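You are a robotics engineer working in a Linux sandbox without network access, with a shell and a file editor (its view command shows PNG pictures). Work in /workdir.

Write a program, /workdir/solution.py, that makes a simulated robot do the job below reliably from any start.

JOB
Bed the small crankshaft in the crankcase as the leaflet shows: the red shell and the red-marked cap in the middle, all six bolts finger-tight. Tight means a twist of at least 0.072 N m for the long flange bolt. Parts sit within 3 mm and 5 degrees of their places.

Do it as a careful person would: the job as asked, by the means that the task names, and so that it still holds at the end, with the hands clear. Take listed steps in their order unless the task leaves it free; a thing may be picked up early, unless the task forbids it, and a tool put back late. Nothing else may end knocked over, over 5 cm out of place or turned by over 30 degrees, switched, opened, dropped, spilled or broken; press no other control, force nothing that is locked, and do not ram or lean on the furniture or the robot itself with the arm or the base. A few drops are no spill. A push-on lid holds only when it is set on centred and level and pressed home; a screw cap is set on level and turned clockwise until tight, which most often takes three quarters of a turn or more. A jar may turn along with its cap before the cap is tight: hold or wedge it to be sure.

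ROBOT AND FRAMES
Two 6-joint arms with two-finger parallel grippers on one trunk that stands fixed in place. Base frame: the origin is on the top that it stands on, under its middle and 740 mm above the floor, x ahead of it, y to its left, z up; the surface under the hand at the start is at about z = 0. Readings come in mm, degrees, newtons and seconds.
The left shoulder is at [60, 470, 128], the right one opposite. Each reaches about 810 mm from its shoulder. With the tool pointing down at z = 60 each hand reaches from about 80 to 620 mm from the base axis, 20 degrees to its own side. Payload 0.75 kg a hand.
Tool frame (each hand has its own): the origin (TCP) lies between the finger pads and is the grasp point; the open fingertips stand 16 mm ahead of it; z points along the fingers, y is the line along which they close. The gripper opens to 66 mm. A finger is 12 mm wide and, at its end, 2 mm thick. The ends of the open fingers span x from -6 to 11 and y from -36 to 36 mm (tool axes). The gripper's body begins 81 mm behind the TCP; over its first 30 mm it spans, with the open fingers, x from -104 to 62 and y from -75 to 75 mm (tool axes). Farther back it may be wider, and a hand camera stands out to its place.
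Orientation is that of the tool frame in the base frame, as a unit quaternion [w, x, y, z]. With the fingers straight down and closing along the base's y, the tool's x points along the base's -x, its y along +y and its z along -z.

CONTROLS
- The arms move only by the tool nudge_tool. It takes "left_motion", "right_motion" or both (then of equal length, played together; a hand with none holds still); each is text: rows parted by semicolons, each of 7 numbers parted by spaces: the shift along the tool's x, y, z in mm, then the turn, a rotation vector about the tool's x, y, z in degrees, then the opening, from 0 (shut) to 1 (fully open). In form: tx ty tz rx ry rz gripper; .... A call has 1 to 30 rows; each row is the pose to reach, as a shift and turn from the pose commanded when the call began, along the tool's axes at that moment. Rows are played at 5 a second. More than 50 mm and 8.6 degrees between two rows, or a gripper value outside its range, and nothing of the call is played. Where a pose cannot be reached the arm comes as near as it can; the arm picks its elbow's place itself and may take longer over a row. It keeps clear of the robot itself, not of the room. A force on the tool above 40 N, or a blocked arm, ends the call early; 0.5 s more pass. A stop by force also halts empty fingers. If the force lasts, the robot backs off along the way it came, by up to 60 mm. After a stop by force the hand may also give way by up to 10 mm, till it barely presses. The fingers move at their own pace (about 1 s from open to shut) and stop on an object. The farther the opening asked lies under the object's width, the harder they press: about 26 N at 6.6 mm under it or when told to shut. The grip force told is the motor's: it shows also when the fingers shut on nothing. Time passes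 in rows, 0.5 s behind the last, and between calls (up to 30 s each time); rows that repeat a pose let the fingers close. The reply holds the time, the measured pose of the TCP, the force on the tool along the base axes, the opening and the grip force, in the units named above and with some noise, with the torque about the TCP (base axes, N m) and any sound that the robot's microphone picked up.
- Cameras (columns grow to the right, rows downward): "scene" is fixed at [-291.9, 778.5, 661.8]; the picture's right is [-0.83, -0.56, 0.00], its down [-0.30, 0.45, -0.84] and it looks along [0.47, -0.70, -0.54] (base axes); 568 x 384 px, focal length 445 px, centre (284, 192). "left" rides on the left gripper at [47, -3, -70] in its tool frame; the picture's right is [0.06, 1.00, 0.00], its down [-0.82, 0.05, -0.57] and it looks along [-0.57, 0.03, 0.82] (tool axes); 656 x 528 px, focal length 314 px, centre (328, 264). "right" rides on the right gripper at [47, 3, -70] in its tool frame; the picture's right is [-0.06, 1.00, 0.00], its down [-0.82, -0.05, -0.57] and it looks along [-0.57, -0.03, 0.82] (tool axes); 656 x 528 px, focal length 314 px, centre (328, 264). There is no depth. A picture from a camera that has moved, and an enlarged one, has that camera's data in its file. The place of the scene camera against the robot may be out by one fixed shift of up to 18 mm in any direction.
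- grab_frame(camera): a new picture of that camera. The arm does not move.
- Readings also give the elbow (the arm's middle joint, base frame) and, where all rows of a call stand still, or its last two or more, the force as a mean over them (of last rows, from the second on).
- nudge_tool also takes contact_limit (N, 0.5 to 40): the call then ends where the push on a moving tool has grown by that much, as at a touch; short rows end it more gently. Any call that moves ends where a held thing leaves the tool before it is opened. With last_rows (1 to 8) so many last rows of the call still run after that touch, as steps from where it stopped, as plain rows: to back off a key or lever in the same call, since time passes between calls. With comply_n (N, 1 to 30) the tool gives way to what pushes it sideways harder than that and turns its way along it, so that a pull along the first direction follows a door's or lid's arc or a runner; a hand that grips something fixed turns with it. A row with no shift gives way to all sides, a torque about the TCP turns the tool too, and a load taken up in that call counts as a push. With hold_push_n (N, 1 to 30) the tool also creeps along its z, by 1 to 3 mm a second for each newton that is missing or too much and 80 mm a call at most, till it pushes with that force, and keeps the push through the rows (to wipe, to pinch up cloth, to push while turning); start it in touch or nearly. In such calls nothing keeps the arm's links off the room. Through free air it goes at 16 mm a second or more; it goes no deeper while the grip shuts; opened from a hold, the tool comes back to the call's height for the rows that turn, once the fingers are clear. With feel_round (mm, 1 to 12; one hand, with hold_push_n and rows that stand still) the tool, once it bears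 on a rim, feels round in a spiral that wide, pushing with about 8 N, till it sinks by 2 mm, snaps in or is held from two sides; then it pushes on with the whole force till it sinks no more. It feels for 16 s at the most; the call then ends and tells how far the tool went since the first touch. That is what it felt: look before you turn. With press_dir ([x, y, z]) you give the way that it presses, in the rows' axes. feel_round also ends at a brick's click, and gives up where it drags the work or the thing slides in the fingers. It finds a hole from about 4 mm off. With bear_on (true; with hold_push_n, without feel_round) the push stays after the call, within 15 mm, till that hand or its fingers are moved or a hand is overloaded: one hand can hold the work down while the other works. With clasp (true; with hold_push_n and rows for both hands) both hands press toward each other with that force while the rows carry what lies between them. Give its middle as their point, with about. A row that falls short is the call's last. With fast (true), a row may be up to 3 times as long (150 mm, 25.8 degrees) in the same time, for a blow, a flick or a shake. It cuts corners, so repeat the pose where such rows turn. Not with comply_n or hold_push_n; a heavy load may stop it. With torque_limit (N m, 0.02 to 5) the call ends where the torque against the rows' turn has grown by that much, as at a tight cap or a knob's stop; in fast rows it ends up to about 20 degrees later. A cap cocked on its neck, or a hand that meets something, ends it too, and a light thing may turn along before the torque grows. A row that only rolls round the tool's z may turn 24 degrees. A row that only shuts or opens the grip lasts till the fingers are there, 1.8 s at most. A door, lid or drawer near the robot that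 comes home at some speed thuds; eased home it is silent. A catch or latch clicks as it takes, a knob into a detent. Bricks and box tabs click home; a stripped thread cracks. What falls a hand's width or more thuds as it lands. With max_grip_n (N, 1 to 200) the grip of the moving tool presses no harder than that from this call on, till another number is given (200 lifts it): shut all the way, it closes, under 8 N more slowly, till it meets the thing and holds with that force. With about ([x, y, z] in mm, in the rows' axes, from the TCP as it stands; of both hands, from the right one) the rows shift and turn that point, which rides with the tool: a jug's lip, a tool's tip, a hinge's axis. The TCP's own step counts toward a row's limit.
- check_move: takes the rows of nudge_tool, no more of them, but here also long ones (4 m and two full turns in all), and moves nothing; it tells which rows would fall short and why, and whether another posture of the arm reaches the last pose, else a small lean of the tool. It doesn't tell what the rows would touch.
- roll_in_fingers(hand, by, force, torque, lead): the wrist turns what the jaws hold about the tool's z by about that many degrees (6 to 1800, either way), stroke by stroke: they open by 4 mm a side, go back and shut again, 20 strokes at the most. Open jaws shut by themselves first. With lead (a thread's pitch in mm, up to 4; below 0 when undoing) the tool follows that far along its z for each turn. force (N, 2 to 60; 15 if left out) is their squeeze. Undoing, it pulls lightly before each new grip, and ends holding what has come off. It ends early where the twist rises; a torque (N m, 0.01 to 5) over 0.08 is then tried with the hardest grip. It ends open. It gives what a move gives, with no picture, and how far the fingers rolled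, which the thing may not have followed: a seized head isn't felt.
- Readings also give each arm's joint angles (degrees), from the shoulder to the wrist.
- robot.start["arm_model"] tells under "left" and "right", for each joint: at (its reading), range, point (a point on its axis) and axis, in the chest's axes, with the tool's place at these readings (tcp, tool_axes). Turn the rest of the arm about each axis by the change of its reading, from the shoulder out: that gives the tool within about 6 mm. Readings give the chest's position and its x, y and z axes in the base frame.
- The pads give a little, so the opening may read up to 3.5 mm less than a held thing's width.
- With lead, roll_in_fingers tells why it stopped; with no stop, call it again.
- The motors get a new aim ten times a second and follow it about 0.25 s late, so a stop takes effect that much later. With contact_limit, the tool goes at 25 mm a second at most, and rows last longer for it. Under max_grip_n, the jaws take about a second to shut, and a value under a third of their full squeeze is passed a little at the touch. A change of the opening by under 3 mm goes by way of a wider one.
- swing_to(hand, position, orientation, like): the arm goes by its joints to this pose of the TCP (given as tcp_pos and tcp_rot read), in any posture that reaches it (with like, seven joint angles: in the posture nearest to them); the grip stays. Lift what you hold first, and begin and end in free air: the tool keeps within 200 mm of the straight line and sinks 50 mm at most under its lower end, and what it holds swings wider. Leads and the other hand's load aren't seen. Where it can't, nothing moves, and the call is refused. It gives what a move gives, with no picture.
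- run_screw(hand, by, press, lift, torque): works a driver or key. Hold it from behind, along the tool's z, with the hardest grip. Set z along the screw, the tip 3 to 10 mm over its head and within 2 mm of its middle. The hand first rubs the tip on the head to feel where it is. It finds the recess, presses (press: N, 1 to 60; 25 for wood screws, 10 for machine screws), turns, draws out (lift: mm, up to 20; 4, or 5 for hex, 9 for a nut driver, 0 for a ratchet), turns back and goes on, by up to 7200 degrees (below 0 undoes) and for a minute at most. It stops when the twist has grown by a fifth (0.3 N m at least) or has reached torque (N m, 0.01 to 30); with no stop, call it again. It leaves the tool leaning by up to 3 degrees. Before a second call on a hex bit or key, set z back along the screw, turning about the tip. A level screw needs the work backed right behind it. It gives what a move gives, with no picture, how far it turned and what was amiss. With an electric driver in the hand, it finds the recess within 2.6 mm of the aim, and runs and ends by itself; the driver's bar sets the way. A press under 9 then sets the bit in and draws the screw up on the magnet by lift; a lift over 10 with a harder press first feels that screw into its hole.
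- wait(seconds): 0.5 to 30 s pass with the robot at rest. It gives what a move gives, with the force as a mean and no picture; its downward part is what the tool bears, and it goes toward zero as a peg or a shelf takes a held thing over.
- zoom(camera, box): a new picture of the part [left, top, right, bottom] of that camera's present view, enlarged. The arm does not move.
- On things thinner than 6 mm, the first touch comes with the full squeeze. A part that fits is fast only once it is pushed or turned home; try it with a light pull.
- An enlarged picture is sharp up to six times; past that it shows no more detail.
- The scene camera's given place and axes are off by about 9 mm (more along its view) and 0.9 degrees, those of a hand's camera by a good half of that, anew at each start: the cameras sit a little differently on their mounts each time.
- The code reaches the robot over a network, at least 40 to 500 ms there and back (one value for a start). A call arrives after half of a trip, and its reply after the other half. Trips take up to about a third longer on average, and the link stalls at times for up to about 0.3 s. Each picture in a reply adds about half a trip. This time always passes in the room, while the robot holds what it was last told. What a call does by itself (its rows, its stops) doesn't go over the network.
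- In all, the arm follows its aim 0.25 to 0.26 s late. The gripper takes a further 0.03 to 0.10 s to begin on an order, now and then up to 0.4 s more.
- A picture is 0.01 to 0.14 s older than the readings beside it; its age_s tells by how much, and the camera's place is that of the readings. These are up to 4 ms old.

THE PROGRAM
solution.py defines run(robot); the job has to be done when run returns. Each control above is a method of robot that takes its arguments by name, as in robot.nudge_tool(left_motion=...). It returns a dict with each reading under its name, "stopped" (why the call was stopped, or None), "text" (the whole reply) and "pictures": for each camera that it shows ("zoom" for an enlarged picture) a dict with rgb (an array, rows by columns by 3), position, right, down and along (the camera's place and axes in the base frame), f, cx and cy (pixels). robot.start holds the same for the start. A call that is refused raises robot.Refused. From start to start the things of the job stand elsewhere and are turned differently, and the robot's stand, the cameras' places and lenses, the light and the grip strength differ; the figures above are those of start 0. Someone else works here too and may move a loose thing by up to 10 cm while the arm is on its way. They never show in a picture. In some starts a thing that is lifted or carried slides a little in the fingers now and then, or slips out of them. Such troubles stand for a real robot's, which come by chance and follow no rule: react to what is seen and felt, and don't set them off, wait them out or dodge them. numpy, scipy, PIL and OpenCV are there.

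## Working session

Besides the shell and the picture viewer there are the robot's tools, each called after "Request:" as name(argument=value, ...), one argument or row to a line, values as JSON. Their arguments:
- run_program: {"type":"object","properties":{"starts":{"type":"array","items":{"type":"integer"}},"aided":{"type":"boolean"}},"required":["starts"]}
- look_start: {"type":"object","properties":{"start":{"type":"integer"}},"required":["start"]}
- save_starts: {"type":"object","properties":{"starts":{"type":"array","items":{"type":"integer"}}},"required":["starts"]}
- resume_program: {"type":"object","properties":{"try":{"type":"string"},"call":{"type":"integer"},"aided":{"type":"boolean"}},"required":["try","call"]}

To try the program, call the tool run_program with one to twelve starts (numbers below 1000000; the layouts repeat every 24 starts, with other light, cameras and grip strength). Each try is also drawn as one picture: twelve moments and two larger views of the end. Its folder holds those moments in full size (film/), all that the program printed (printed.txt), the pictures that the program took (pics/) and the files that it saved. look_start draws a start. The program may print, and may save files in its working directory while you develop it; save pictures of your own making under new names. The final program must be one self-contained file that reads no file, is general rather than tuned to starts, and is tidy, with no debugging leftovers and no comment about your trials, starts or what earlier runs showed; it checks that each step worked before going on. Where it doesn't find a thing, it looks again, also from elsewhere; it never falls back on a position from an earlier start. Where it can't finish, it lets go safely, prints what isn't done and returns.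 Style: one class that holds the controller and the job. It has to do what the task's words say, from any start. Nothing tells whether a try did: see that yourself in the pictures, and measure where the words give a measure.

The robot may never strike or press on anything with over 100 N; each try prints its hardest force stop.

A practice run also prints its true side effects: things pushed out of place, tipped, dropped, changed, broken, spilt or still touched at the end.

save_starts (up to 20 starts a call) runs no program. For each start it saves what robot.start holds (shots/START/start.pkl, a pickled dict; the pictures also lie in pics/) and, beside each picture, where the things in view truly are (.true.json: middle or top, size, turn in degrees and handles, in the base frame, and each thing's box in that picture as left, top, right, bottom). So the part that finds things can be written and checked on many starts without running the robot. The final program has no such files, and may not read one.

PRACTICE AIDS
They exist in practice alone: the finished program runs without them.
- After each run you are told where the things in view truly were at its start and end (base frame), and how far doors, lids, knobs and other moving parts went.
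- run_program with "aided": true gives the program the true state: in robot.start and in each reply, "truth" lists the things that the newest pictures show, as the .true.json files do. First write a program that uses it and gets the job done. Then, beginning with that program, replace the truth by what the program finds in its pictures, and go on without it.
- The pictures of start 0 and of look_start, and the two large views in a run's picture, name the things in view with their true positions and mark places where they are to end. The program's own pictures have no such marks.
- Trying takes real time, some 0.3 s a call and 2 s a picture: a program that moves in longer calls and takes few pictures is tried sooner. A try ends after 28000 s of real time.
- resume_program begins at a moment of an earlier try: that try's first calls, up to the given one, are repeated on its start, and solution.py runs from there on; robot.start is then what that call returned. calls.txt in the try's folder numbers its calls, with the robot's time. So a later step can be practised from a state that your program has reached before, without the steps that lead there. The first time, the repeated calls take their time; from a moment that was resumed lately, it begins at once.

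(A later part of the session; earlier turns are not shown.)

```bash
cd /workdir && grep -n "def " src/p*.py | awk -F: '{printf "%s:%s:%s\n",$1,$2,$3}' | sed 's/src\///' | cut -c1-120
```

```text
p1_geometry.py:21:def rot(vector)
p1_geometry.py:25:def rotvec(matrix)
p1_geometry.py:29:def pose(position=(0, 0, 0), rotation=np.eye(3))
p1_geometry.py:35:def shift(x=0.0, y=0.0, z=0.0)
p1_geometry.py:39:def turn(x=0.0, y=0.0, z=0.0)
p1_geometry.py:43:def twist(six)
p1_geometry.py:47:def untwist(matrix)
p1_geometry.py:51:def inv(matrix)
p1_geometry.py:55:def apply(matrix, points)
p1_geometry.py:59:def unit(vectors)
p1_geometry.py:64:def heading(vector)
p1_geometry.py:68:def wrap(angle, period=360.0)
p1_geometry.py:72:def same_place(first, second)
p1_geometry.py:76:def angle_between(a, b)
p2_edges.py:10:def samples(points, tangents, outward, facing, cue)
p2_edges.py:16:def line(start, end, outward=(0, 0, 0), facing=(0, 0, 0), cue=ANY, step=1.5)
p2_edges.py:23:def arc(centre, radius, u=X, v=Y, span=(0, 360), facing=(0, 0, 0), cue=ANY, outward=None, step=1.2)
p2_edges.py:31:def solid(corners)
p2_edges.py:36:def box(xs, ys, zs)
p2_edges.py:40:def rod(start, end, radius, sides=12)
p2_edges.py:49:def shape(edges, solids=(), rounds=())
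p2_edges.py:54:def inside(points, solids)
p2_edges.py:59:def hidden(points, eye, solids, margin=0.35)
p2_edges.py:73:def project(picture, points)
p2_edges.py:79:def in_frame(picture, pixels, border=3)
p2_edges.py:84:def visible_edges(picture, model, place, others=(), most=10000)
p2_edges.py:112:def edge_geometry(picture, edges, place)
p2_edges.py:122:def edge_strength(picture, pixels, normals, cues, reach)
p2_edges.py:139:def match_edges(picture, edges, place, reach)
p2_edges.py:152:def edge_jacobian(picture, edges, place, normals, seen)
p2_edges.py:159:def level_spread(place, across, height, yaw)
p2_edges.py:165:def fit_model(views, model, guess, spread, reach=2.5, prior=None)
p3_models.py:13:def crankcase_shape()
p3_models.py:30:def outline(half_x, half_y, height, corner=5)
p3_models.py:37:def shell_shape(half)
p3_models.py:50:def shell_holder_shape()
p3_models.py:56:def crankshaft_shape()
p3_models.py:82:def cap_shape(half, marked)
p3_models.py:107:def bolt_shape()
p3_models.py:120:def finger_shape(gap)
p3_models.py:124:        def corner(near, outer, back)
p3_models.py:136:def finger_outline(gap)
p3_models.py:142:def combine(members)
p3_models.py:154:def family(kind)
p3_models.py:158:def fallen_shape(kind)
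p3_models.py:184:def resting(model, up)
p3_models.py:236:def regrips(kind)
p4_search.py:5:def plan_view(picture, camera, height, centre, half, scale)
p4_search.py:16:def dark_spots(picture, camera, height, centre, half, radius, least=0.22)
p4_search.py:31:def fit_points(picture, points, pixels, place, spread, tolerances)
p4_search.py:49:def find_crankcase(picture, camera, others)
p4_search.py:69:def direction_maps(picture, shrink)
p4_search.py:87:def sweep(picture, model, places, offsets, others=(), step=2.0, count=3)
p4_search.py:107:def grid(first, second, half, step)
p4_search.py:113:def clutter(picture, points, dark=False)
p4_search.py:126:def scan(picture, model, period, rest=np.eye(4), known=(), cell=90.0)
p4_search.py:160:def scan_tumbled(picture, model, point)
p4_search.py:178:def fit_tumbled(views, model, starts)
p4_search.py:182:    def best(places)
p4_search.py:192:def redness(picture, point)
p4_search.py:200:def is_marked(picture, cap)
p4_search.py:206:def shows_lining(picture, cap)
p4_search.py:213:def read_label(picture, centre)
p5_arm.py:18:def joint_frames(hand, joints)
p5_arm.py:25:def tool_pose(hand, joints)
p5_arm.py:29:def tool_jacobian(hand, joints)
p5_arm.py:38:def to_wrist(hand, tool)
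p5_arm.py:42:def joints_for(hand, tool)
p5_arm.py:53:def within_reach(hand, tool)
p5_arm.py:59:def sag_and_friction(hand, joints, load=0.0)
p5_arm.py:67:def pointing_down(position, yaw=0.0, pitch=0.0)
p5_arm.py:72:def gripping(tips, yaw=0.0)
p5_arm.py:77:def upright(place)
p5_arm.py:81:def at_height(place, height)
p5_arm.py:85:def leaned(hand, tool)
p5_arm.py:93:def backed_off(tool, distance)
p5_arm.py:98:def pose_error(wanted, actual)
p5_arm.py:102:def camera_reading(picture)
p5_arm.py:107:def as_rows(steps, opening)
p6_control.py:6:    def __init__(self, robot)
p6_control.py:27:    def call(self, control, **arguments)
p6_control.py:33:    def read_pose(self, hand)
p6_control.py:37:    def read_joints(self, hand)
p6_control.py:45:    def tool(self, hand)
p6_control.py:48:    def gap(self, hand)
p6_control.py:53:    def play(self, hand, aims, **options)
p6_control.py:73:    def aim_for(self, hand, joints, push=np.zeros(6))
p6_control.py:79:    def move(self, hand, target, pace=22.0, **options)
p6_control.py:96:    def make_way(self, hand)
p6_control.py:101:    def travel(self, hand, target)
p6_control.py:110:    def park(self, hand)
p6_control.py:116:    def clear(self, hand, target)
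p6_control.py:131:    def settle(self, hand, target, across=0.35, height=0.8, angle=0.5, tries=30)
p6_control.py:154:    def bear(self, hand, load)
p6_control.py:162:    def restore_aim(self, hand)
p6_control.py:173:    def set_fingers(self, hand, gap, **options)
p6_control.py:179:    def look(self, hand, points=None)
p6_control.py:197:    def orient(self, picture)
p6_control.py:205:    def find_fingers(self, hand)
p6_control.py:218:    def learn_offsets(self)
p6_control.py:220:        def unpack(unknown)
p6_control.py:226:        def misfit(unknown)
p6_control.py:238:    def view_crankcase(self, hand, target)
p6_control.py:261:    def calibrate(self, hand)
p7_handling.py:2:    def read_flywheel_end(self)
p7_handling.py:20:    def contents(self, thing)
p7_handling.py:23:    def set_place(self, thing, place)
p7_handling.py:28:    def add_thing(self, kind, place, holder=None, slot=None)
p7_handling.py:33:    def model_of(self, thing)
p7_handling.py:37:    def occluders(self, picture, skip=())
p7_handling.py:44:    def fit(self, picture, model, guess, spread, reach, others)
p7_handling.py:49:    def fit_case(self, picture)
p7_handling.py:55:    def fit_standing(self, picture, thing, half, yaws, height)
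p7_handling.py:65:    def fit_held(self, picture, part)
p7_handling.py:79:    def spot(self, picture, thing, least=0.5)
p7_handling.py:93:    def look_over(self, hand, x, y)
p7_handling.py:97:    def survey(self, things)
p7_handling.py:113:    def locate(self, hand, thing, tool)
p7_handling.py:136:    def grasps(self, hand, part)
p7_handling.py:143:    def is_free(self, thing, place)
p7_handling.py:152:    def handles(self, hand, holder)
p7_handling.py:161:    def slide(self, hand, holder, goal)
p7_handling.py:180:    def drag(self, hand, part)
p7_handling.py:202:    def make_room(self, hand, part)
p7_handling.py:219:    def put_back(self, holder)
p7_handling.py:229:    def holds(self, hand, width)
p7_handling.py:232:    def sink(self, hand, target, height, across, angle=0.5, pace=4.0, tries=30)
p7_handling.py:237:    def take(self, hand, part)
p7_handling.py:265:    def grasp(self, hand, part, tool, width, room)
p7_handling.py:283:    def let_go(self, hand, gap, rise=40)
p7_handling.py:291:    def approach(self, hand, part, seat, held)
p7_handling.py:299:    def check_hold(self, picture, part)
p7_handling.py:304:    def sight(self, hand, part, seat)
p7_handling.py:312:    def lower(self, hand, part, target, *steps)
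p7_handling.py:320:    def lay_shell(self, hand, part, seat, target)
p7_handling.py:329:    def squeeze_flush(self, hand, saddle, width, room)
p7_handling.py:337:    def lay_crankshaft(self, hand, part, seat, target)
p7_handling.py:346:    def lay_cap(self, hand, part, seat, target)
p7_handling.py:355:    def feel_for_hole(self, hand, target)
p7_handling.py:366:    def lay_bolt(self, hand, part, seat, target)
p7_handling.py:381:    def set_in(self, hand, part, seat)
p7_handling.py:399:    def inspect(self, hand, part)
p7_handling.py:420:    def level(self, hand, part, roll)
p7_handling.py:432:    def true_up(self, hand, part)
p7_handling.py:441:    def sits(self, hand, part)
p8_recovery.py:4:    def bodies(self, part)
p8_recovery.py:10:    def obstructed(self, points, part)
p8_recovery.py:15:    def could_rest(self, part, place)
p8_recovery.py:27:    def free_slots(self, part)
p8_recovery.py:35:    def screens(self, picture, part)
p8_recovery.py:39:    def toward_leaflet(self, points)
p8_recovery.py:43:    def guesses(self, picture, part)
p8_recovery.py:55:    def ways_of_lying(self, part, point)
p8_recovery.py:70:    def recognise(self, part, pictures, point)
p8_recovery.py:86:    def examine(self, part, point)
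p8_recovery.py:97:    def places_to_seek(self, part)
p8_recovery.py:111:    def hunt(self, part)
p8_recovery.py:124:    def hunt_crankshaft(self, part)
p8_recovery.py:143:    def stands_ready(self, part)
p8_recovery.py:156:    def bare_spot(self, hand, part)
p8_recovery.py:163:        def covered(spot)
p8_recovery.py:168:    def regrasps(self, hand, part, spot)
p8_recovery.py:175:        def at_spot(up, outward)
p8_recovery.py:205:    def transfer(self, hand, part, grip, goal, width)
p8_recovery.py:218:    def put_down(self, hand, part, goal)
p8_recovery.py:242:    def empty_hands(self)
p8_recovery.py:253:    def reseat_shells(self)
p8_recovery.py:264:    def recover(self, part)
p9_job.py:4:    def resists(self, hand, gap)
p9_job.py:12:    def run_in(self, hand, bolt, care)
p9_job.py:45:    def tighten(self, bolt)
p9_job.py:60:    def install(self, kind, seat, relay=None)
p9_job.py:81:    def prepare(self)
p9_job.py:98:    def seats(self)
p9_job.py:102:    def fit_shells(self)
p9_job.py:110:    def crankshaft(self)
p9_job.py:113:    def fit_crankshaft(self)
p9_job.py:116:    def check_crankshaft(self)
p9_job.py:123:    def turn_keyway_up(self)
p9_job.py:151:    def fit_caps(self)
p9_job.py:156:    def fit_bolts(self)
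p9_job.py:162:    def tighten_bolts(self)
p9_job.py:171:    def work(self)
p9_job.py:191:def run(robot)
```

```bash
cd /workdir && cat src/p7_handling.py
```

```text
    def read_flywheel_end(self):
        """Turns the crankcase's frame so that the label's arrow points along -y; tells whether it was read."""
        for hand in sorted(HANDS, key=lambda hand: -SIDE[hand] * self.case[1, 3]):
            for side in (-1, 1):
                label = apply(self.case, (70.5 * side, 0, -62))
                vantage = (label[0] + 15 * side, label[1] + 100 * SIDE[hand], 240)
                self.travel(hand, pointing_down(vantage, -90 * SIDE[hand]))
                arrow = read_label(self.look(hand, label + grid(X, Y, 60, 120)), label)
                if arrow > 0:
                    self.case = self.case @ turn(z=180)
                    self.case_views = [(by, joints, seen @ turn(z=180)) for by, joints, seen in self.case_views]
                if arrow:
                    return True
        return False

    # ------------------------------------------------------------ knowing where things are
    # A thing has a kind, a place and may be "in" a holder or the crankcase, at its "slot" there, or "held".

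    def contents(self, thing):
        return [part for part in self.things if part["in"] is thing]

    def set_place(self, thing, place):
        thing["place"] = place
        for part in self.contents(thing):
            part["place"] = place @ part["slot"]

    def add_thing(self, kind, place, holder=None, slot=None):
        self.things.append({"kind": kind, "place": place, "holder": holder, "in": holder, "slot": slot,
                            "held": None, "missed": 0})
        return self.things[-1]

    def model_of(self, thing):
        return combine([(SHAPES[thing["kind"]], np.eye(4))]
                       + [(SHAPES[part["kind"]], part["slot"]) for part in self.contents(thing)])

    def occluders(self, picture, skip=()):
        """The fingers and the things nearby, as they hide others in this picture."""
        seen = inv(picture["camera"])
        return [picture["fingers"]] + [
            (SHAPES[thing["kind"]], seen @ thing["place"]) for thing in self.things
            if all(thing is not other for other in skip) and np.linalg.norm((seen @ thing["place"])[:3, 3]) < 330]

    def fit(self, picture, model, guess, spread, reach, others):
        """Fits a model near a guess in the base frame; gives its pose and the share of edges found."""
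        place, share, count = fit_model([(picture, others)], model, inv(picture["camera"]) @ guess, spread, reach)
        return picture["camera"] @ place, share if count > 25 else 0.0

    def fit_case(self, picture):
        """The crankcase's pose as the hand that took this picture must reckon with it."""
        place, share = self.fit(picture, CASE, self.case, (3, 3, 1, 0.4, 0.4, 0.5), 2.5,
                                self.occluders(picture, [self.crankcase]))
        return place if share > 0.5 else self.case

    def fit_standing(self, picture, thing, half, yaws, height):
        """Searches round the place of a thing that stands level, its height known to about so many mm."""
        model, seen = self.model_of(thing), inv(picture["camera"])
        others = self.occluders(picture, [thing] + self.contents(thing))
        places = [seen @ upright(thing["place"]) @ turn(z=yaw) for yaw in yaws]
        found = sweep(picture, model, places, grid(seen[:3, 0], seen[:3, 1], half, 1.5), others, 1.5)
        fits = [self.fit(picture, model, picture["camera"] @ place, (3, 3, height, 0.1, 0.1, 4), 2.0, others)
                for _, place in found]
        return max(fits, key=lambda fit: fit[1], default=(thing["place"], 0.0))

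    def fit_held(self, picture, part):
        """The pose in the tool's frame of the part in the fingers, where it may have slid or swung."""
        model, seen = SHAPES[part["kind"]], inv(self.mount[picture["hand"]])
        others = [picture["fingers"]]
        unmoved = fit_model([(picture, others)], model, seen @ part["held"], (1, 0.1, 0.1, 0.1, 0.3, 0.3), 1.0)
        aside, swings = (0.1, (0,)) if part["kind"] == "bolt" else (1.0, (0, -3, 3, -6, 6, -10, 10))
        places = [seen @ pose(FINGERTIP) @ turn(y=angle) @ pose(-FINGERTIP) @ part["held"] for angle in swings]
        found = sweep(picture, model, places, grid(aside * seen[:3, 0], seen[:3, 2], 5, 1.0), others, 1.0)
        fits = [fit_model([(picture, others)], model, place, (2 * aside, 0.3 * aside, 2, 0.5 * aside, 3, 0.5), 1.5)
                for _, place in found]
        place, share = max([unmoved] + fits, key=lambda fit: fit[1] + 0.04 * (fit is unmoved)
                           - 0.005 * np.linalg.norm(untwist(inv(unmoved[0]) @ fit[0])))[:2]
        return inv(seen) @ place, share

    def spot(self, picture, thing, least=0.5):
        """Looks for a thing anywhere on the bench in this picture and notes its place; gives how well it shows."""
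        kind = thing["kind"]
        others = [other["place"] for other in self.things if other is not thing and other["place"] is not None
                  and other["kind"] in FOOTPRINTS]
        if kind not in picture:
            picture[kind] = scan(picture, self.model_of(thing), 180 if "cap" in kind else 360)
        for share, place in picture[kind]:
            if (share > least and all(np.linalg.norm((place - other)[:2, 3]) > 15 for other in others)
                    and ("cap" not in kind or is_marked(picture, place) == (kind == "wide cap"))):
                self.set_place(thing, upright(place))
                return share
        return 0.0

    def look_over(self, hand, x, y):
        self.travel(hand, pointing_down((x, y, 290)))
        return self.look(hand, [(x + ahead, y + aside, 0) for ahead in (-57, 153) for aside in (-190, 190)])

    def survey(self, things):
        """Looks over the bench till these things are found; gives those that were not."""
        shares = np.full(len(things), 0.48)
        for thing in things:
            thing["place"] = None
        rounds = (((0, 250), (130, 250), (260, 250)), ((260, 140), (140, 130), (-60, 230), (230, 380)))
        for stops in rounds:
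            for hand, (x, y) in itertools.product(HANDS, stops):
                if (shares < 0.6).any():
                    picture = self.look_over(hand, x, y * SIDE[hand])
                    for index in np.flatnonzero(shares < 0.6):
                        shares[index] = max(shares[index], self.spot(picture, things[index], shares[index]))
            if (shares > 0.55).all():
                break
        return [thing for thing in things if thing["place"] is None]

    def locate(self, hand, thing, tool):
        """Looks from above the tool's pose at a thing on the bench; tells whether it is still about there."""
        self.travel(hand, at_height(tool, TRAVEL_HEIGHT))
        corners = grid(FOOTPRINTS[thing["kind"]][0] * X, FOOTPRINTS[thing["kind"]][1] * Y, 1.3, 2.6)
        picture = self.look(hand, apply(thing["place"], np.vstack([corners, corners + 45 * Z])))
        place, share = self.fit_standing(picture, thing, 12, (-6, -3, 0, 3, 6), 1.5)
        if share > 0.52:
            self.set_place(thing, at_height(upright(place), place[2, 3] / 2))
            shells = [part for part in self.contents(thing) if "shell" in part["kind"]]
            if any(shell["kind"] == "red shell" for shell in shells):
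                reddest = max(shells, key=lambda shell: redness(picture, apply(shell["place"], -15.2 * Z)))
                for shell in shells:
                    shell["kind"] = "red shell" if shell is reddest else "copper shell"
            return True
        if not self.spot(self.look(hand), thing):
            if "cap" in thing["kind"]:
                self.recover(thing)
            elif self.survey([thing]):
                raise RuntimeError(f"the {thing['kind']} was not found")
        return False

    # ------------------------------------------------------------ taking parts

    def grasps(self, hand, part):
        """The tool's poses in which it can take the part, the handiest first."""
        spec = HANDLING[part["kind"]]
        options = [upright(part["place"]) @ gripping((0, 0, 0), yaw) @ inv(gripping((0, 0, 0))) @ gripping(spec["tips"])
                   for yaw in np.arange(0, 360, min(spec["period"], 180))]
        return sorted((tool for tool in options if within_reach(hand, tool)), key=lambda tool: tool[0, 0])

    def is_free(self, thing, place):
        """Whether a thing could stand here without touching another."""
        half_x, half_y = FOOTPRINTS[thing["kind"]]
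        points = apply(place, grid(half_x * X, half_y * Y, 1, 0.1))
        others = [(other["kind"], other["place"]) for other in self.things
                  if other is not thing and other["in"] is None and other["kind"] in FOOTPRINTS]
        return all((np.abs(apply(inv(where), points)[:, :2]) > np.add(FOOTPRINTS[kind], 4)).any(1).all()
                   for kind, where in others + [("mast", np.eye(4))])

    def handles(self, hand, holder):
        """Poses of the tool, and openings, in which it can slide a holder over the bench."""
        outward = unit((holder["place"][:3, 3] - SHOULDER[hand]) * (1, 1, 0))
        if holder["kind"] == "bolt holder":
            bolt = max(self.contents(holder), key=lambda bolt: bolt["place"][:3, 3] @ outward)
            return [(tool, 26) for tool in self.grasps(hand, bolt)]
        far = 52 * np.sign(outward @ holder["place"][:3, 1])
        return [(holder["place"] @ gripping((0, y, 12), yaw), 56) for y in (0, far) for yaw in (-90, 90)]

    def slide(self, hand, holder, goal):
        """Slides a holder over the bench to another place; tells whether it could be taken hold of."""
        motion = goal @ inv(holder["place"])
        for tool, gap in self.handles(hand, holder):
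            if self.clear(hand, tool) and self.clear(hand, motion @ tool):
                self.travel(hand, shift(z=45) @ tool)
                self.set_fingers(hand, gap)
                self.sink(hand, tool, 30, 1.0)
                self.move(hand, tool, 6)
                self.set_fingers(hand, 0)
                if self.gap(hand) > gap - 20:
                    self.move(hand, motion @ tool, 4)
                    self.settle(hand, motion @ tool, 2.0, 2.0, 2.0, 4)
                    holder.setdefault("home", holder["place"])
                    self.set_place(holder, goal)
                self.let_go(hand, gap, 50)
                return True
        return False

    def drag(self, hand, part):
        """Draws a loose part lengthwise away from the arm's own base, under the shut fingertips."""
        model = fallen_shape(part["kind"])
        core = apply(part["place"], model["core"])
        middle, axis = core.mean(0), np.linalg.svd((core - core.mean(0)) * (1, 1, 0))[2][0]
        ways = sorted((axis, -axis), key=lambda way: way @ (SHOULDER[hand] - middle))
        for way, lean in itertools.product(ways, (10, 20, 30)):
            column = middle + 0.9 * ((core - middle) @ way).max() * way + np.arange(45, -20, -0.5)[:, None] * Z
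            top = column[inside(apply(inv(part["place"]), column), model["solids"]).argmax()]
            tool = pointing_down(top - Z, heading(top - SHOULDER[hand]), lean) @ pose(-FINGERTIP)
            if not self.obstructed(core + 50 * way + 2 * Z, part).any() and self.clear(hand, tool):
                self.travel(hand, shift(z=45) @ tool)
                self.set_fingers(hand, 0)
                self.sink(hand, tool, 8, 0.7, 1.0)
                self.move(hand, tool, 2)
                self.bear(hand, -7)
                self.move(hand, pose(45 * way) @ tool, 3)
                self.let_go(hand, 0, 50)
                part["place"] = pose(22 * way) @ part["place"]
                return True
        return False

    def make_room(self, hand, part):
        """Moves a part, or its holder, away from the arm's own base till the fingers can get at it."""
        holder = part["in"]
        if holder is None:
            return self.drag(hand, part)
        outward = heading(part["place"][:3, 3] - SHOULDER[hand])
        yaws = (0, -20, 20) if holder["kind"] == "shell holder" else (0,)
        for length, yaw, swerve in itertools.product((15, 30, 45, 60, 75), yaws, (0, 20, -20, 40, -40)):
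            step = rot(Z * (outward + swerve)) @ X
            halfway, nearly, goal = (pose(way * step) @ holder["place"] @ turn(z=yaw * share)
                                     for way, share in ((length / 2, 0.5), (length - 7, 1), (length, 1)))
            if (self.is_free(holder, halfway) and self.is_free(holder, goal)
                    and any(self.clear(hand, nearly @ inv(holder["place"]) @ tool)
                            for tool in self.grasps(hand, part))):
                return self.slide(hand, holder, goal)
        return False

    def put_back(self, holder):
        """Slides a holder back where it stood, if it had to be moved far."""
        hand, home = HANDS[int(holder["place"][1, 3] < 0)], holder.get("home", holder["place"])
        for _ in range(3):
            away = untwist(inv(home) @ holder["place"])
            if np.linalg.norm(away[:2]) < 25 and abs(away[5]) < 15:
                return
            if self.locate(hand, holder, pointing_down(holder["place"][:3, 3])) and self.is_free(holder, home):
                self.slide(hand, holder, at_height(home, holder["place"][2, 3]))

    def holds(self, hand, width):
        return abs(self.gap(hand) - width) < 2.5

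    def sink(self, hand, target, height, across, angle=0.5, pace=4.0, tries=30):
        """Goes to a height above the target and comes to rest exactly there."""
        target = leaned(hand, shift(z=height) @ target)
        return self.move(hand, target, pace) and self.settle(hand, target, across, 1.0, angle, tries)

    def take(self, hand, part):
        """Takes a part from the bench, its holder or the crankcase and lifts it; tells whether it is held."""
        spec, seated = HANDLING[part["kind"]], part["in"] is self.crankcase
        self.set_fingers(hand, FULL_GAP)
        if not seated and not self.locate(hand, part["in"] or part, self.grasps(hand, part)[0]):
            return False
        tool = next((tool for tool in self.grasps(hand, part) if self.clear(hand, tool)), None)
        if tool is None:
            if seated or not self.make_room(hand, part):
                raise RuntimeError(f"the {part['kind']} lies where the fingers cannot get at it")
            return False
        self.travel(hand, shift(z=18 if part["kind"] == "bolt" else 45) @ tool)
        picture = self.look(hand, apply(part["place"], grid(X, Y, 1, 2) * (100 if spec["weight"] > 5 else 50)))
        yaws = range(-30, 30, 10) if part["kind"] == "bolt" else (-3, 0, 3)
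        place, share = self.fit_standing(picture, part, 4, yaws, 0.1)
        part["missed"] = part["missed"] + 1 if share < 0.5 else 0
        if part["missed"] > 1:
            self.recover(part)
        if share < 0.5:
            return False
        part["place"] = upright(place)
        tool = min(self.grasps(hand, part), key=lambda option: np.linalg.norm(pose_error(option, tool)[3:]))
        if part["kind"] == "bolt":
            # The slightest clockwise turn would catch its thread, so the fingers turn it the other way as they shut.
            tool = tool @ turn(z=-4 * seated)
            part["place"] = tool @ inv(gripping(spec["tips"]))
        return self.grasp(hand, part, tool, spec["width"], spec["room"] if seated else 14)

    def grasp(self, hand, part, tool, width, room):
        """Comes down on a part, shuts the fingers at this pose and lifts it; tells whether it is held."""
        self.set_fingers(hand, width + room)
        self.sink(hand, backed_off(tool, 16), 0, 0.6, 0.8, 8)
        if self.move(hand, tool, 4) and self.tool(hand)[2, 3] < tool[2, 3] + 4:
            self.settle(hand, tool, 0.4, 0.5, 0.6)
        miss = untwist(inv(tool) @ self.tool(hand)) * (1, 0, 1, 0, 1, 0)
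        held = inv(tool @ twist(miss)) @ part["place"]
        if np.linalg.norm(miss[:3]) < 2.5:
            self.set_fingers(hand, 0)
        if not self.holds(hand, width):
            self.let_go(hand, width + room)
            return False
        part.update({"in": None, "slot": None, "held": held, "taken at": part["place"]})
        self.bear(hand, HANDLING[part["kind"]]["weight"])
        self.move(hand, leaned(hand, shift(z=42) @ tool), 5)
        return self.holds(hand, width)

    def let_go(self, hand, gap, rise=40):
        self.bear(hand, 0)
        self.set_fingers(hand, gap)
        self.move(hand, leaned(hand, shift(z=rise) @ self.tool(hand)), 8)
        self.set_fingers(hand, FULL_GAP)

    # ------------------------------------------------------------ setting parts in

    def approach(self, hand, part, seat, held):
        """Whether the tool reaches a seat, and the seat turned, as the part allows, the handiest way round."""
        spec = HANDLING[part["kind"]]
        options = [(turned, shift(z=spec["hover"] - 5) @ self.case @ turned @ inv(held))
                   for turned in (seat @ turn(z=yaw) for yaw in range(0, 360, spec["period"]))]
        turned, tool = min(options, key=lambda option: option[1][0, 0] - 0.5 * within_reach(hand, option[1]))
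        return "shell" in part["kind"] or within_reach(hand, tool), turned

    def check_hold(self, picture, part):
        held, share = self.fit_held(picture, part)
        if share > 0.45:
            part["held"] = held

    def sight(self, hand, part, seat):
        """Looks at the held part and the crankcase; gives the tool's pose that seats the part."""
        picture = self.look(hand)
        if part["kind"] != "bolt":
            self.check_hold(picture, part)
        part["place"] = picture["tool"] @ part["held"]
        return self.fit_case(picture) @ seat @ inv(part["held"])

    def lower(self, hand, part, target, *steps):
        """Sinks the held part toward the target in steps, each as sink takes it; tells whether it is still held."""
        width = HANDLING[part["kind"]]["width"]
        for step in steps:
            if self.holds(hand, width):
                self.sink(hand, target, *step)
        return self.holds(hand, width)

    def lay_shell(self, hand, part, seat, target):
        """Lets the shell slip in from just above its saddle, then squeezes it flush with the saddle's wall."""
        width, saddle = HANDLING[part["kind"]]["width"], target @ part["held"]
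        above = max(1.5, saddle[2, 3] - 15.3 - apply(target, FINGERTIP)[2])
        if self.lower(hand, part, target, (above + 8, 0.35, 0.5, 6)):
            self.move(hand, leaned(hand, shift(z=above) @ target), 3)
        self.squeeze_flush(hand, saddle, width, 8)
        return True

    def squeeze_flush(self, hand, saddle, width, room):
        """Shuts the fingers on a saddle's wall and the shell in it, then draws them out."""
        self.set_fingers(hand, width + room)
        way_round = 180 * (saddle[:3, 0] @ self.tool(hand)[:3, 0] > 0)
        self.move(hand, leaned(hand, upright(saddle) @ gripping((0, 0, -20), way_round)), 3)
        self.set_fingers(hand, 0)
        self.let_go(hand, width + 10, 48)

    def lay_crankshaft(self, hand, part, seat, target):
        if self.lower(hand, part, target, (33, (0.5, 0.4), 0.3)):
            self.move(hand, shift(z=10) @ target, 4)
            target = self.sight(hand, part, seat)
        if self.lower(hand, part, target, *[(height, (0.15, 0.8), (0.4, 0.6, 0.15), 3) for height in (6, 3)]):
            self.move(hand, shift(z=-2) @ target, 2)
        self.let_go(hand, 52, 45)
        return True

    def lay_cap(self, hand, part, seat, target):
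        if self.lower(hand, part, target, (30, (0.6, 0.4), 0.4), (7, (0.4, 0.3), 0.4), (2, (0.5, 0.25), 0.4, 2)):
            self.move(hand, shift(z=-1) @ target, 2)
            self.bear(hand, -8)
            self.bear(hand, 0)
            self.settle(hand, at_height(target, self.tool(hand)[2, 3]), (0.8, 0.25), 1.5, 1.0, 6)
        self.let_go(hand, HANDLING[part["kind"]]["width"] + 6)
        return True

    def feel_for_hole(self, hand, target):
        """Dips the held bolt into a hole near the target; gives the target that is right, or None."""
        for along, aside in ((0, 0), (1.5, 0), (-1.5, 0), (0, 1.3), (0, -1.3), (3, 0), (-3, 0)):
            trial = pose(along * unit(target[:3, 0] * (1, 1, 0)) + aside * target[:3, 1]) @ target
            self.sink(hand, trial, 34, 0.35, 0.35, tries=12)
            self.move(hand, shift(z=24) @ trial, 3)
            if self.tool(hand)[2, 3] < target[2, 3] + 28:
                return trial
        self.move(hand, leaned(hand, shift(z=39) @ target), 4)
        return None

    def lay_bolt(self, hand, part, seat, target):
        """Finds the hole, then lowers the bolt onto its thread."""
        target = self.feel_for_hole(hand, target)
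        if target is None:
            return False
        if self.holds(hand, HANDLING["bolt"]["width"]):
            self.move(hand, shift(z=7) @ target, 4)
            if self.tool(hand)[2, 3] > target[2, 3] + 14:
                self.move(hand, leaned(hand, shift(z=39) @ target), 4)
                return False
            self.settle(hand, shift(z=7) @ target, 0.5, 1.5, 0.5, 4)
            self.move(hand, shift(z=0.5) @ target, 2)
        self.let_go(hand, 23, 20)
        return True

    def set_in(self, hand, part, seat):
        """Carries the held part to a seat (crankcase's frame), lowers it in and lets go; tells whether it did."""
        spec, lay = HANDLING[part["kind"]], getattr(self, "lay_" + family(part["kind"]))
        seat = self.approach(hand, part, seat, part["held"])[1]
        beside = pointing_down((130, self.case[1, 3] + 190 * SIDE[hand], TRAVEL_HEIGHT))
        for _ in range(3):
            # A dark bolt shows well only with the bench behind it.
            if part["kind"] == "bolt" and self.travel(hand, beside):
                self.check_hold(self.look(hand, apply(self.tool(hand) @ part["held"], (-50 * Z, 25 * Z))), part)
            if self.holds(hand, spec["width"]):
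                self.travel(hand, shift(z=spec["hover"]) @ self.case @ seat @ inv(part["held"]))
            if not self.holds(hand, spec["width"]):
                return False
            if lay(hand, part, seat, self.sight(hand, part, seat)):
                part.update({"in": self.crankcase, "slot": seat, "held": None, "place": self.case @ seat})
                return True
        return False

    def inspect(self, hand, part):
        """Measures a part in the crankcase; gives its error (mm, degrees) in its slot, or None if it does not show."""
        rolls = [turn(y=angle) for angle in range(-40, 41, 10)]
        heads = [shift(z=height) @ turn(z=angle) for angle in (-20, 0, 20) for height in (0, 2, 4, 6, -2)]
        spread, starts = {"shell": ((0.2, 1, 0.2, 0.3, 8, 0.3), rolls),
                          "crankshaft": ((0.5, 1, 0.5, 0.3, 8, 0.3), rolls[2:-2]),
                          "cap": ((1, 1, 0.2, 0.5, 1, 1), [shift(z=height) for height in (0, 2, 4)]),
                          "bolt": ((0.5, 0.5, 0.5, 0.2, 0.2, 8), heads)}[family(part["kind"])]
        for yaw in (None, -30, 5):
            if yaw is not None:
                self.travel(hand, gripping(apply(self.case @ part["slot"], 60 * Z), yaw * SIDE[hand]))
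            picture = self.look(hand)
            seat, others = self.fit_case(picture) @ part["slot"], self.occluders(picture, [part])
            fits = [self.fit(picture, SHAPES[part["kind"]], seat @ start, spread, 1.5, others) for start in starts]
            doubt = (0.02, 0.02, 0.02, 0, 0.002, 0)
            place, share = max(fits, key=lambda fit: fit[1] - np.linalg.norm(untwist(inv(seat) @ fit[0]) * doubt))
            if share > 0.48:
                part["place"] = self.case @ part["slot"] @ inv(seat) @ place
                return untwist(inv(seat) @ place)
        return None

    def level(self, hand, part, roll):
        """Presses a shell's raised rim down with the shut fingertips, or both pins of the crankshaft with open ones."""
        point, yaw, gap = {"shell": ((-18.5 * np.sign(roll), 0, -0.3), 0, 0),
                           "crankshaft": ((0, 0, 10.3), -27 if "inverted" in part["kind"] else 27, FULL_GAP)
                           }[family(part["kind"])]
        target = gripping(apply(self.case @ part["slot"], point), wrap(heading(self.case[:3, 0]), 180) + yaw)
        self.set_fingers(hand, gap)
        self.sink(hand, target, 22, 0.6, 0.3, 8)
        self.move(hand, leaned(hand, target), 2)
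        self.settle(hand, leaned(hand, target), 1.5, 0.5, 1.0, 6)
        self.let_go(hand, gap, 40)

    def true_up(self, hand, part):
        """Levels a part in the crankcase if it has rolled; gives the error that is left, as inspect does."""
        most_roll = {"shell": 7.5, "crankshaft": 2.5}.get(family(part["kind"]), np.inf)
        for tries_left in (3, 2, 1, 0):
            error = self.inspect(hand, part)
            if error is None or abs(error[4]) < most_roll or not tries_left:
                return error
            self.level(hand, part, error[4])

    def sits(self, hand, part):
        """Whether a part lies right in its slot in the crankcase; one that is gone is sought."""
        error = self.true_up(hand, part)
        if error is None:
            self.recover(part)
            return False
        limits = (2, 2, 2.5 if part["kind"] == "bolt" else 1.6, 3, 4.5)
        return "shell" in part["kind"] or (np.abs(error[:5]) < limits).all()
```

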